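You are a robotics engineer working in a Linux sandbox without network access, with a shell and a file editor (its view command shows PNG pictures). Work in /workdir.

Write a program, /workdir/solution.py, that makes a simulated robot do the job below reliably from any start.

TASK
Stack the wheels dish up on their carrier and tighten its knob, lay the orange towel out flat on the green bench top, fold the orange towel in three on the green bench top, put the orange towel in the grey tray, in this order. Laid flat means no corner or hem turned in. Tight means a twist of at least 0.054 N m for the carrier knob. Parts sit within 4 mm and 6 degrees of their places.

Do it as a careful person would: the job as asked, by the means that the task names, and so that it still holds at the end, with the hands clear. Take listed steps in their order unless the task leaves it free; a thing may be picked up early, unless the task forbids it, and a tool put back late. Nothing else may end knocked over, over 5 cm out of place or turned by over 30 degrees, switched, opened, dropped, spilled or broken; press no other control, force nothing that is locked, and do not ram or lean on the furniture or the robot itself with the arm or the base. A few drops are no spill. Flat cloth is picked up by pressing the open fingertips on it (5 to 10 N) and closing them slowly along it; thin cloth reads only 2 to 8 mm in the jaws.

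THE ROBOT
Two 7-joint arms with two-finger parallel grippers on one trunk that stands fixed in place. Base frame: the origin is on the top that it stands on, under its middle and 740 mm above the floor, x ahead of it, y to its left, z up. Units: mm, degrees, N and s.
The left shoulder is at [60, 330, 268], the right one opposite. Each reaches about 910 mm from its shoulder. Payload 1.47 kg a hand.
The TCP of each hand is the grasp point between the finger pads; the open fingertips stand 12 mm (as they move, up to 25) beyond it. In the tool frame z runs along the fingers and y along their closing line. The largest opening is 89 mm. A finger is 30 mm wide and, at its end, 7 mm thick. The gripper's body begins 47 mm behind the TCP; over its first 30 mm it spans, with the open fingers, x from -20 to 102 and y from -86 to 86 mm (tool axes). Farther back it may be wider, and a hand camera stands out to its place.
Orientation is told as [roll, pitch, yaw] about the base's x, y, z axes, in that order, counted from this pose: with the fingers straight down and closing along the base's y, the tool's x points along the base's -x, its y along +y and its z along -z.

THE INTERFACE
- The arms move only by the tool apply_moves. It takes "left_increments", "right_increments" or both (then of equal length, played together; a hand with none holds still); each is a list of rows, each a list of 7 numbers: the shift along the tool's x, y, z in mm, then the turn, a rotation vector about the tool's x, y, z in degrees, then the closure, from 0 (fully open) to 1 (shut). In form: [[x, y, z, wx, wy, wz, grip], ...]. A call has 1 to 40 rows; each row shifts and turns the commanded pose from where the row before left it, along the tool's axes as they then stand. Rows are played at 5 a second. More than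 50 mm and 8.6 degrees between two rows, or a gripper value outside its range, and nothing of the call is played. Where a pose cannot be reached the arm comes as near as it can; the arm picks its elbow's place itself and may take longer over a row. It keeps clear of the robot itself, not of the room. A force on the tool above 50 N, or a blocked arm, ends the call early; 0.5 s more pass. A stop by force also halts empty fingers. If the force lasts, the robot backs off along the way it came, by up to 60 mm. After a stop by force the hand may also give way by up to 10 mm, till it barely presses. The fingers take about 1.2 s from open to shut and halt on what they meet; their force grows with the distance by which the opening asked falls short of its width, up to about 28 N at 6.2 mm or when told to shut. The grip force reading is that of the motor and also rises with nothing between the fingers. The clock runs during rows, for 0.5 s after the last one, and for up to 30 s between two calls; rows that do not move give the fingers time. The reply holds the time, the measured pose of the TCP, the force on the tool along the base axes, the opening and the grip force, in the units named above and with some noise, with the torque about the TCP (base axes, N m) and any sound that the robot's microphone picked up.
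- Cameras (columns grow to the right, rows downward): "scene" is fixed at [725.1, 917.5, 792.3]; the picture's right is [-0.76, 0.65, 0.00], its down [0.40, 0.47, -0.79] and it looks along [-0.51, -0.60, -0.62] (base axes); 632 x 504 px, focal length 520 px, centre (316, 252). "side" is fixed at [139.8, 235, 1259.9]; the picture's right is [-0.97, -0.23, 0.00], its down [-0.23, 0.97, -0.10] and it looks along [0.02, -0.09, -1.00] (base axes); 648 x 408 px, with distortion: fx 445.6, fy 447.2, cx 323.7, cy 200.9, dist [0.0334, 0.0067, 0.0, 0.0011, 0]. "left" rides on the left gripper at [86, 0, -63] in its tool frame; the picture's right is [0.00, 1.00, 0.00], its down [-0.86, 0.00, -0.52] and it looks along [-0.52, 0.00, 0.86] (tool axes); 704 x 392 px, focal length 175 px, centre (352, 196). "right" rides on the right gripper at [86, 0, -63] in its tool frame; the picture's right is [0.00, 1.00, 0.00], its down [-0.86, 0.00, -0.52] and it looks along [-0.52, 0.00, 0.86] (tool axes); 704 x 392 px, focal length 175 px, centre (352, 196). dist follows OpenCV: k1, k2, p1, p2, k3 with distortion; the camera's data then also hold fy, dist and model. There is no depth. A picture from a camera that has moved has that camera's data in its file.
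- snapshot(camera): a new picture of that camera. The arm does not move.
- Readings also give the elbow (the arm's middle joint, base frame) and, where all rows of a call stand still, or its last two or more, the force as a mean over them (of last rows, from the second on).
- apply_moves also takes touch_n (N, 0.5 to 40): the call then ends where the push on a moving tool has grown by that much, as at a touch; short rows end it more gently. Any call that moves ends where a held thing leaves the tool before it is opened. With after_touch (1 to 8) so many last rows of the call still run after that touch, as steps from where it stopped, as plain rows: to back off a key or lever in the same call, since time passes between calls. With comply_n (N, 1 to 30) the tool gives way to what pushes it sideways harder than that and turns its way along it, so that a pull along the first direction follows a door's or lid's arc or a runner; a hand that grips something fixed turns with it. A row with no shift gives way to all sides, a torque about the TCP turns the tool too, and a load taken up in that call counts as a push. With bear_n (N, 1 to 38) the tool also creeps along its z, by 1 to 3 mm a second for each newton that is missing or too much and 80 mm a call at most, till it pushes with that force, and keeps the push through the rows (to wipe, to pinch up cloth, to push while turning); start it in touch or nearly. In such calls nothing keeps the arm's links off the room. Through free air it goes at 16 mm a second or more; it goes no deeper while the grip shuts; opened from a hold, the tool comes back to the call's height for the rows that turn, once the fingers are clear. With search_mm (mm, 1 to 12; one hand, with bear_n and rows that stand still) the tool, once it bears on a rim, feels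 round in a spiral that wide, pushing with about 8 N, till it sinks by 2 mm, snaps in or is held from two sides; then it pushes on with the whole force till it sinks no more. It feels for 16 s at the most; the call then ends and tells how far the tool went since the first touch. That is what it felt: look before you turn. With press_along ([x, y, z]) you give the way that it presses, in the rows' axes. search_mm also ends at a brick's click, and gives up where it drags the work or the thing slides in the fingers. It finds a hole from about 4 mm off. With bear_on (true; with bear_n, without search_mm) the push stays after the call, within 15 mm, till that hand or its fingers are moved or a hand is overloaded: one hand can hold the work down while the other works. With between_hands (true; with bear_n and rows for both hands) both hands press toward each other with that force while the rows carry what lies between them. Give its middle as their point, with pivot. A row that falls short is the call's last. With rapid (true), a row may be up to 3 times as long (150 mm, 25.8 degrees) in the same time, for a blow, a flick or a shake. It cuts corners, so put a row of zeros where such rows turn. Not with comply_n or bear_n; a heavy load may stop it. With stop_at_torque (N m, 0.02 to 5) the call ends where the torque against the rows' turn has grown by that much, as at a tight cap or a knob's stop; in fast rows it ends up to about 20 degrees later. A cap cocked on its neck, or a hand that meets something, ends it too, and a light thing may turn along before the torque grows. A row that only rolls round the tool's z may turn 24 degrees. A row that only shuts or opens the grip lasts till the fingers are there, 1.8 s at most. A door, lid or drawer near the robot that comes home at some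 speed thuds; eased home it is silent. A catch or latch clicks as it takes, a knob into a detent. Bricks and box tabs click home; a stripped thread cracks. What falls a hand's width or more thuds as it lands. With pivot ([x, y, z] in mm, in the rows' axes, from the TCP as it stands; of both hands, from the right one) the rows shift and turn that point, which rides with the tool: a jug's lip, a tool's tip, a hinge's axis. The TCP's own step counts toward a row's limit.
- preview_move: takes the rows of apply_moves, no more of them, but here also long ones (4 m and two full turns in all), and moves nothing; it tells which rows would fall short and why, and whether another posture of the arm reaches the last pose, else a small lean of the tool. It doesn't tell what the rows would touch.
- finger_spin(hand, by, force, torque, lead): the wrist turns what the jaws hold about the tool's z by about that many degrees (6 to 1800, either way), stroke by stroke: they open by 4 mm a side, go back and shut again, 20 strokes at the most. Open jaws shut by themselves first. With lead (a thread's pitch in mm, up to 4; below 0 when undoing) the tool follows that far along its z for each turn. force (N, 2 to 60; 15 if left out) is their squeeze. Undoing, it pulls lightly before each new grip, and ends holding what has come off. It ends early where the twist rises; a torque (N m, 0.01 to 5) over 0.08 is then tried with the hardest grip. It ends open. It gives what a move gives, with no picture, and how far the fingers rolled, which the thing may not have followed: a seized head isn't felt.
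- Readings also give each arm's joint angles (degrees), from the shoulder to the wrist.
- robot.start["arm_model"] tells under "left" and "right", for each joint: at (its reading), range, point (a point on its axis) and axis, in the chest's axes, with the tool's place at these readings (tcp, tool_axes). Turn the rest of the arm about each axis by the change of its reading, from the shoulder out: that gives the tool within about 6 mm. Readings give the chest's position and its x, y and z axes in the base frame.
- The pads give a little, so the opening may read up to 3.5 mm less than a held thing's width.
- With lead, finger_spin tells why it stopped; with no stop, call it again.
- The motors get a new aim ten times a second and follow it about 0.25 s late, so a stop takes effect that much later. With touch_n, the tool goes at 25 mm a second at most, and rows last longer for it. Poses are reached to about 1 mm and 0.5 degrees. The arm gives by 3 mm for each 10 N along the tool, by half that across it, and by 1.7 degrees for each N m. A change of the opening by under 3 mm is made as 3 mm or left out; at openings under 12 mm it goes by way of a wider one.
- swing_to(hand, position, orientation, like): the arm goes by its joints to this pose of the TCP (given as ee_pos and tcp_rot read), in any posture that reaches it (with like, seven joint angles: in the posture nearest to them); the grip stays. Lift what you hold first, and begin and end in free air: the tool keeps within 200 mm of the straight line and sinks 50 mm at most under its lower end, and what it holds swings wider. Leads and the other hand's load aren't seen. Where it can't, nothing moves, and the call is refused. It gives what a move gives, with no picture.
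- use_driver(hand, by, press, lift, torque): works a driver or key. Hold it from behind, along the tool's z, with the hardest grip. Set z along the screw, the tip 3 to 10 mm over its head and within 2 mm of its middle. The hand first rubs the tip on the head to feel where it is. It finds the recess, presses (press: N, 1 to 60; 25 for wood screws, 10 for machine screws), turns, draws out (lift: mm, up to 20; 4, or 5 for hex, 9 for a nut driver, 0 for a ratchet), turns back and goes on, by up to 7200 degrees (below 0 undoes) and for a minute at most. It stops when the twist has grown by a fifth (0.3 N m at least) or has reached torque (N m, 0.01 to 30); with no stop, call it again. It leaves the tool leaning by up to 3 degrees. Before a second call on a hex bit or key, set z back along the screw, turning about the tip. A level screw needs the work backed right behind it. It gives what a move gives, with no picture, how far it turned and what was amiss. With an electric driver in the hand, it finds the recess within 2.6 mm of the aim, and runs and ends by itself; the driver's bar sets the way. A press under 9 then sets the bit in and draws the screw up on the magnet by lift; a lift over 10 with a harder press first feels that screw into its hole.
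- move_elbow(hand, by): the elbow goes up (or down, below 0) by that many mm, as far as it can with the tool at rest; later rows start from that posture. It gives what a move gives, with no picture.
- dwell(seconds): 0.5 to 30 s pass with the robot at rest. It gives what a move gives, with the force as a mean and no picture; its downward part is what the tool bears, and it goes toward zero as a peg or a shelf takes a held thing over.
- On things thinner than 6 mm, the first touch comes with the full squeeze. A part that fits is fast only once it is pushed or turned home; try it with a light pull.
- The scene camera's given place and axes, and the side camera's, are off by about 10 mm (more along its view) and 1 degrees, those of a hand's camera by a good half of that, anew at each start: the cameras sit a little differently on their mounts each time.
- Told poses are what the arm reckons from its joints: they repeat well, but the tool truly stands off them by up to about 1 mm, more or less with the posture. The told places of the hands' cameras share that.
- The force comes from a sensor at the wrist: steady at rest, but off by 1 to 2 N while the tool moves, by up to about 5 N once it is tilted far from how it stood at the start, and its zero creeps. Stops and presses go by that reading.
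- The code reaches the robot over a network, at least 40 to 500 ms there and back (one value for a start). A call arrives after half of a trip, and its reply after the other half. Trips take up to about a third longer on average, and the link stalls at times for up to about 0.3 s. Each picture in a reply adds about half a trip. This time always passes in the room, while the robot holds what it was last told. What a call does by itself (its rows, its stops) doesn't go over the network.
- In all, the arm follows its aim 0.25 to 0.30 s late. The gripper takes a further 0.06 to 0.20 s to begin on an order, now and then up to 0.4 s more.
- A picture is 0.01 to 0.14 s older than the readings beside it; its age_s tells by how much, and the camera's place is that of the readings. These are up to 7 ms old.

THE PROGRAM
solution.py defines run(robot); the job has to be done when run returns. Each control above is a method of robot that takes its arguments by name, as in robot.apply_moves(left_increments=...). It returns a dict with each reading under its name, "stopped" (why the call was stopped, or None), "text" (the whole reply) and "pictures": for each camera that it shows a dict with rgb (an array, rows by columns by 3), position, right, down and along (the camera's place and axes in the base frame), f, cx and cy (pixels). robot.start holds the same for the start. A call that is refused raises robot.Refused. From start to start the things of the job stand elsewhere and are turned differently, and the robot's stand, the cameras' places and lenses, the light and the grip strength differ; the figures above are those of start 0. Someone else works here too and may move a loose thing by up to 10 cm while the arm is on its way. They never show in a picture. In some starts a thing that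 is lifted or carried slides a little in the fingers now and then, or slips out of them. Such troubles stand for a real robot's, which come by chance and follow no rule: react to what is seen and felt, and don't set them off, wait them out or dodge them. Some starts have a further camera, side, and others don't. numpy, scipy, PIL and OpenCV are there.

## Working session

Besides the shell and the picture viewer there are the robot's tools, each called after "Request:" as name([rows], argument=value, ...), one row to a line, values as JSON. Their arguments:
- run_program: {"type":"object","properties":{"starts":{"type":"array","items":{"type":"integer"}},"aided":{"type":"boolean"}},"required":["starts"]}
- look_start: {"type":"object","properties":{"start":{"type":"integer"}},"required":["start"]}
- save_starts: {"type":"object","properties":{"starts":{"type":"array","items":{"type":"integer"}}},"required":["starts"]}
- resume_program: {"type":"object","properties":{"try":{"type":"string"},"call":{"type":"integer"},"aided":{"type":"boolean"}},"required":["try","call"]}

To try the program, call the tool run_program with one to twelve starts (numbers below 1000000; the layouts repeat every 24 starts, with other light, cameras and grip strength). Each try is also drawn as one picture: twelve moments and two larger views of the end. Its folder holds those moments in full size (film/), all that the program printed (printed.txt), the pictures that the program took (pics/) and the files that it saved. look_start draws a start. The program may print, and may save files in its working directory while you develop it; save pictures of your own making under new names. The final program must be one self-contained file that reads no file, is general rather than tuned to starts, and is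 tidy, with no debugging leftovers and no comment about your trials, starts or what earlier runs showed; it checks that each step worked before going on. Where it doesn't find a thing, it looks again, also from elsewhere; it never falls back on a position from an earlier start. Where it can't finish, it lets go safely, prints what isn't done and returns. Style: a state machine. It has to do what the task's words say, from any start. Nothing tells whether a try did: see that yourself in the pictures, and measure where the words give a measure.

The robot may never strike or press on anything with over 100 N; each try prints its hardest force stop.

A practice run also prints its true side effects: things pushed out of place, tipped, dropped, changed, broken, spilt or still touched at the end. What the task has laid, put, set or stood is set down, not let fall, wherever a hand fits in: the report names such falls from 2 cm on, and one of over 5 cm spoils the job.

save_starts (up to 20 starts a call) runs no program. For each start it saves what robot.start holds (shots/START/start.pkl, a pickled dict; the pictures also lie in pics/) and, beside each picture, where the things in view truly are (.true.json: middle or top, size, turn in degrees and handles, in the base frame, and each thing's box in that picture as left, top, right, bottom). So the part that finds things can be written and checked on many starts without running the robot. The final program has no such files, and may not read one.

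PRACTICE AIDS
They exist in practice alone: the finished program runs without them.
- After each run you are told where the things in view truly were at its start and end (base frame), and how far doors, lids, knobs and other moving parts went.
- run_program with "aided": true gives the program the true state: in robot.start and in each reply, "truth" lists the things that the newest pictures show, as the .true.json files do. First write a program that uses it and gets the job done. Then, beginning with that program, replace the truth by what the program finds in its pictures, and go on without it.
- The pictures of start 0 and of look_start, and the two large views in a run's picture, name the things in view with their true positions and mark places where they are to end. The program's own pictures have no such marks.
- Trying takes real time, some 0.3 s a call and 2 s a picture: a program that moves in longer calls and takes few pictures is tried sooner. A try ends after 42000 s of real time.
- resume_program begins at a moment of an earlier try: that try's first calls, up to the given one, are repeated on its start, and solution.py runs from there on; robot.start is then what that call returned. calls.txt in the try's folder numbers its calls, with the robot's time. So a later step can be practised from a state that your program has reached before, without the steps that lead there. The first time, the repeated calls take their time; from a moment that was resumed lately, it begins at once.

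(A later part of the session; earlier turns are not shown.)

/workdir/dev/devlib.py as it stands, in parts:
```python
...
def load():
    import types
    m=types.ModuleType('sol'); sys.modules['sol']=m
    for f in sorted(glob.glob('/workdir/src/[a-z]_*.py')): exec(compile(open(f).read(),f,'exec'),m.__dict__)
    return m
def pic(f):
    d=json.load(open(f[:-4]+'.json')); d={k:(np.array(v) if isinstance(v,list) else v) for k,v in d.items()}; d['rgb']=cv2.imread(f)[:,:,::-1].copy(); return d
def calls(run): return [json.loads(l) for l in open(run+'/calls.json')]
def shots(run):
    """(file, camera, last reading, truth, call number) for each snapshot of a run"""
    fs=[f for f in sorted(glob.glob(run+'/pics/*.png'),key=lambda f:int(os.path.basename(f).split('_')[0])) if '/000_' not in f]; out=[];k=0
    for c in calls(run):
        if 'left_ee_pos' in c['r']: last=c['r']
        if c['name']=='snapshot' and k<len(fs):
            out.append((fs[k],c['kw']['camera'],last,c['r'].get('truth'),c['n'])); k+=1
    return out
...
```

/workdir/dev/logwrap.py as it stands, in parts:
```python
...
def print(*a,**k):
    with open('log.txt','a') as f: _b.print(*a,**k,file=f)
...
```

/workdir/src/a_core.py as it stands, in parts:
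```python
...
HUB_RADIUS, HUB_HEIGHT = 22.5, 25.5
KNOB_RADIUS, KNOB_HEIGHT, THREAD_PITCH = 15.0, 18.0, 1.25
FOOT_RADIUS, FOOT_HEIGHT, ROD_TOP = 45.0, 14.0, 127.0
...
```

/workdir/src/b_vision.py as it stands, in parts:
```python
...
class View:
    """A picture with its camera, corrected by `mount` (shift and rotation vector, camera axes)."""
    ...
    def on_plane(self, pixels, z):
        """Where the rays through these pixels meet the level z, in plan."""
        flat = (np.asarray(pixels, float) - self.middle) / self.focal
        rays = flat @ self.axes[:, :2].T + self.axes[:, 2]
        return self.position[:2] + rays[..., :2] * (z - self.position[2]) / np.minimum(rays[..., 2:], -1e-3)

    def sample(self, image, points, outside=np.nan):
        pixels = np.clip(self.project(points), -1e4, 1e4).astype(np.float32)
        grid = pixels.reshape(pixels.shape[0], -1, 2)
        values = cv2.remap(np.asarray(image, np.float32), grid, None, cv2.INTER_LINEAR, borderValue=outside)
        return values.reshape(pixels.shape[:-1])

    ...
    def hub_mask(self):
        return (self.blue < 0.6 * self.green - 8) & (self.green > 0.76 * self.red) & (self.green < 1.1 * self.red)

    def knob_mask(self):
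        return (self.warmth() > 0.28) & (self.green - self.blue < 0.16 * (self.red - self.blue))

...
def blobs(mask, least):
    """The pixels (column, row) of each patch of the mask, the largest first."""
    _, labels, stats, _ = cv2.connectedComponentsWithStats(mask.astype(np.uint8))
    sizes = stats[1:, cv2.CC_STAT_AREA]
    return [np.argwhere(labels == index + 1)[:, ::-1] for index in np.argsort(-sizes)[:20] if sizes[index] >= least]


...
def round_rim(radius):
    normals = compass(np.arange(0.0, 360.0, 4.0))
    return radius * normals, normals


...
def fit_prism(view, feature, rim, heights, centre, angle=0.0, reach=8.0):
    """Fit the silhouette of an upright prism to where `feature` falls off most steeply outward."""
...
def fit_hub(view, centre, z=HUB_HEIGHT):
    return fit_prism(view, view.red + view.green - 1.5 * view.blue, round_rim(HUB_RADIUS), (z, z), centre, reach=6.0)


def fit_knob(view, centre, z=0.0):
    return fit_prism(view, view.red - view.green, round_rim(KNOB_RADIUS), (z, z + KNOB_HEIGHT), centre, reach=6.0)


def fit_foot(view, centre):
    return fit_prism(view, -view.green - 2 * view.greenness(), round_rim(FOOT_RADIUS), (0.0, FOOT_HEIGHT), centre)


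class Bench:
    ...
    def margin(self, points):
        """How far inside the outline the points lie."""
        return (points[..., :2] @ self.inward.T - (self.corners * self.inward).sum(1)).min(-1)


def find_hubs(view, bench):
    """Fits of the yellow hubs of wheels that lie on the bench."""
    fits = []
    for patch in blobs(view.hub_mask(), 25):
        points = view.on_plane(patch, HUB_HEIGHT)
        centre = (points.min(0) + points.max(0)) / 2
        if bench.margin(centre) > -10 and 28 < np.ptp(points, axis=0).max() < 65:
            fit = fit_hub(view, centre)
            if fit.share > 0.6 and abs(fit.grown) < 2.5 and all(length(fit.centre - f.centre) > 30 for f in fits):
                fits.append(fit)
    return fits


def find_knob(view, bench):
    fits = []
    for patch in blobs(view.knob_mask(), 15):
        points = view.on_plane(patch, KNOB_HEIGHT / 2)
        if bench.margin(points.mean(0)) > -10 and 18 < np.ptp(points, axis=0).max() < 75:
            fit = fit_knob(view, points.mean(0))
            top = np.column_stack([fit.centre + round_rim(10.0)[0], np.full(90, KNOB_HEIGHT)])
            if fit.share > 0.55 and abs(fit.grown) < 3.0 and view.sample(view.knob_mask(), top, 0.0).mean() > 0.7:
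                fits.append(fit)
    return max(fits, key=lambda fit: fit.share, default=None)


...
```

View /workdir/tmp/a.png

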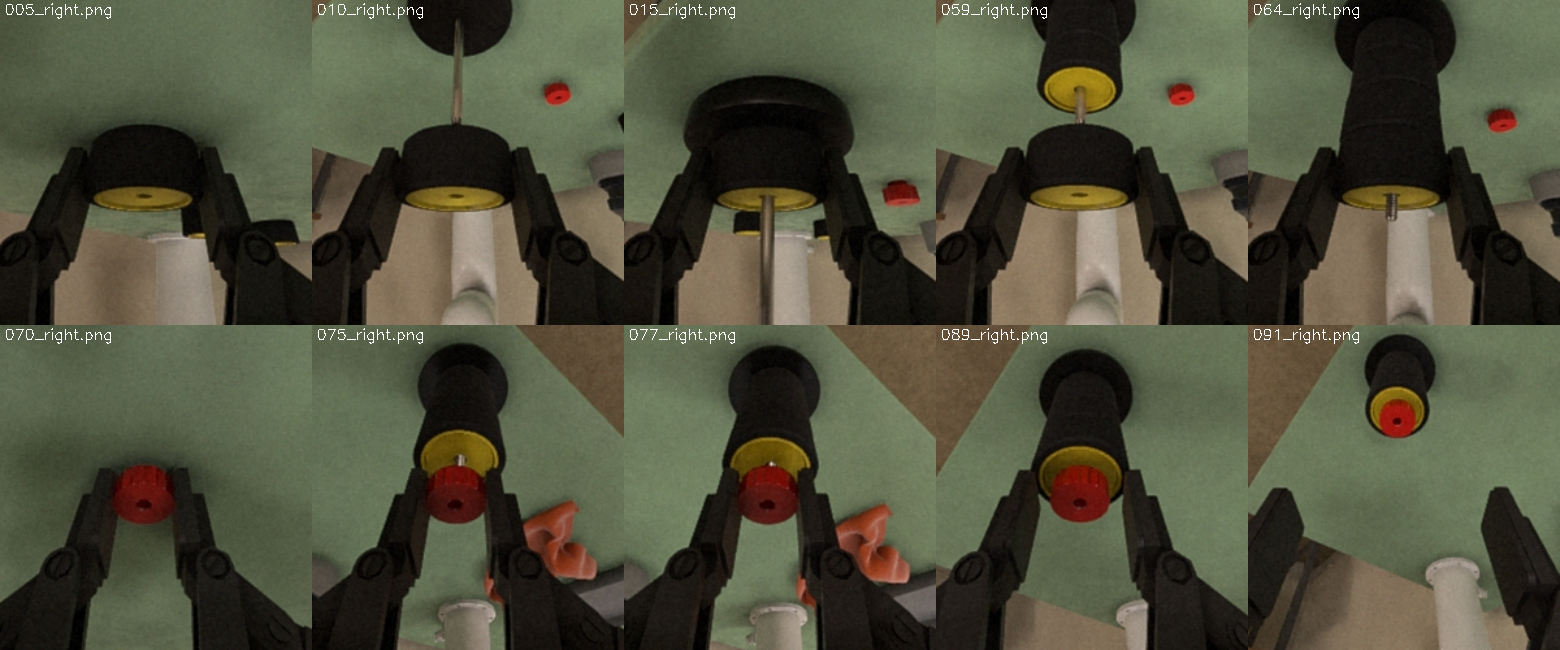

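```bash
cd /workdir && python3 - <<'EOF'
import re
p='src/b_vision.py'; s=open(p).read()
s=s.replace('''    return fit_prism(view, view.red - view.green, round_rim(KNOB_RADIUS), (z, z + KNOB_HEIGHT), centre, reach=6.0)
''','''    heights = (z + KNOB_NECK, z + KNOB_HEIGHT)
    return fit_prism(view, view.red - view.green, round_rim(KNOB_RADIUS), heights, centre, reach=6.0)
''')
s=s.replace('''def find_hubs(view, bench):
    """Fits of the yellow hubs of wheels that lie on the bench."""
    fits = []
    for patch in blobs(view.hub_mask(), 25):
        points = view.on_plane(patch, HUB_HEIGHT)
        centre = (points.min(0) + points.max(0)) / 2
        if bench.margin(centre) > -10 and 28 < np.ptp(points, axis=0).max() < 65:
            fit = fit_hub(view, centre)
''','''def ring_share(view, mask, centre, radius, z):
    """How much of a level circle the mask covers."""
    ring = centre + round_rim(radius)[0]
    return view.sample(mask, np.column_stack([ring, np.full(len(ring), z)]), 0.0).mean()


def find_hubs(view, bench, z=HUB_HEIGHT):
    """Fits of the yellow hubs at this level."""
    fits = []
    for patch in blobs(view.hub_mask(), 25):
        points = view.on_plane(patch, z)
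        centre = (points.min(0) + points.max(0)) / 2
        if bench.margin(centre) > -10 and 28 < np.ptp(points, axis=0).max() < 65:
            fit = fit_hub(view, centre, z)
''')
s=s.replace('''            top = np.column_stack([fit.centre + round_rim(10.0)[0], np.full(90, KNOB_HEIGHT)])
            if fit.share > 0.55 and abs(fit.grown) < 3.0 and view.sample(view.knob_mask(), top, 0.0).mean() > 0.7:
''','''            red = ring_share(view, view.knob_mask(), fit.centre, 10.0, KNOB_HEIGHT)
            if fit.share > 0.55 and abs(fit.grown) < 3.5 and red > 0.7:
''')
open(p,'w').write(s)
p='src/a_core.py'; s=open(p).read()
s=s.replace("KNOB_RADIUS, KNOB_HEIGHT, THREAD_PITCH = 15.0, 18.0, 1.25","KNOB_RADIUS, KNOB_HEIGHT, KNOB_NECK, THREAD_PITCH = 14.5, 18.0, 5.0, 1.25")
open(p,'w').write(s)
EOF
cat > tmp/v2.py <<'EOF'
import sys,time; sys.path.insert(0,'dev')
from devlib import *
S=load()
for run in('runs/004_start13','runs/004_start11','runs/004_start19'):
    sh=[s for s in shots(run) if s[1]=='right']
    # mount from truth
    obs=[]
    C=np.array([t['centre'][:2] for t in calls(run)[0]['r']['truth'] if t['name']=='wheel carrier'][0])
    for f,_,last,tr,n in sh:
        v=S.View(pic(f)); ff=S.fit_foot(v,C); o=f'{f[-13:]} z={last["right_ee_pos"][2]:.0f} foot {ff.centre-C} g={ff.grown:.1f} s={ff.share:.2f}'
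        for t in tr:
            if t['name']=='carrier knob': k=S.fit_knob(v,np.array(t['centre'][:2]),t['centre'][2]-9); o+=f" knob {k.centre-t['centre'][:2]} g={k.grown:.1f} s={k.share:.2f}"
        if last["right_ee_pos"][2]>140 or 'knob' in o and last['right_gripper_width']<40: print(o)
    break
EOF
python3 tmp/v2.py
```

```text
010_right.png z=163 foot [1.1 7.2] g=-0.5 s=0.98 knob [-1.6  6.5] g=-0.2 s=1.00
026_right.png z=162 foot [0.6 7.3] g=-0.4 s=0.79 knob [-2.1  6.4] g=-0.3 s=1.00
042_right.png z=162 foot [0.8 7.2] g=-0.4 s=0.71 knob [-1.9  6.4] g=-0.4 s=1.00
059_right.png z=162 foot [0.4 7.4] g=-0.3 s=0.71 knob [-2.2  6.3] g=-0.3 s=1.00
070_right.png z=30 foot [0.3 8.9] g=-0.0 s=0.31 knob [-2.9  8.1] g=-0.1 s=0.99
075_right.png z=162 foot [-6.9  0.4] g=-0.6 s=0.76 knob [-10.   -1.2] g=-0.3 s=0.91
077_right.png z=154 foot [-7.1  0.3] g=-0.7 s=0.69 knob [-9.5 -1.5] g=-0.1 s=0.91
080_right.png z=154 foot [-7.2  0.7] g=-0.8 s=0.69 knob [-9.6 -1.1] g=-0.0 s=1.00
083_right.png z=153 foot [-6.8  0.1] g=-0.8 s=0.69 knob [3.6 1.7] g=0.2 s=0.28
086_right.png z=150 foot [-6.8 -0.3] g=-0.7 s=0.69 knob [2.4 3.3] g=0.6 s=0.44
089_right.png z=150 foot [1.8 7.3] g=-0.7 s=0.70 knob [ 3.7 -0.9] g=0.6 s=0.47
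091_right.png z=230 foot [2.  6.7] g=-0.9 s=0.70 knob [0.6 9. ] g=-0.0 s=1.00
```

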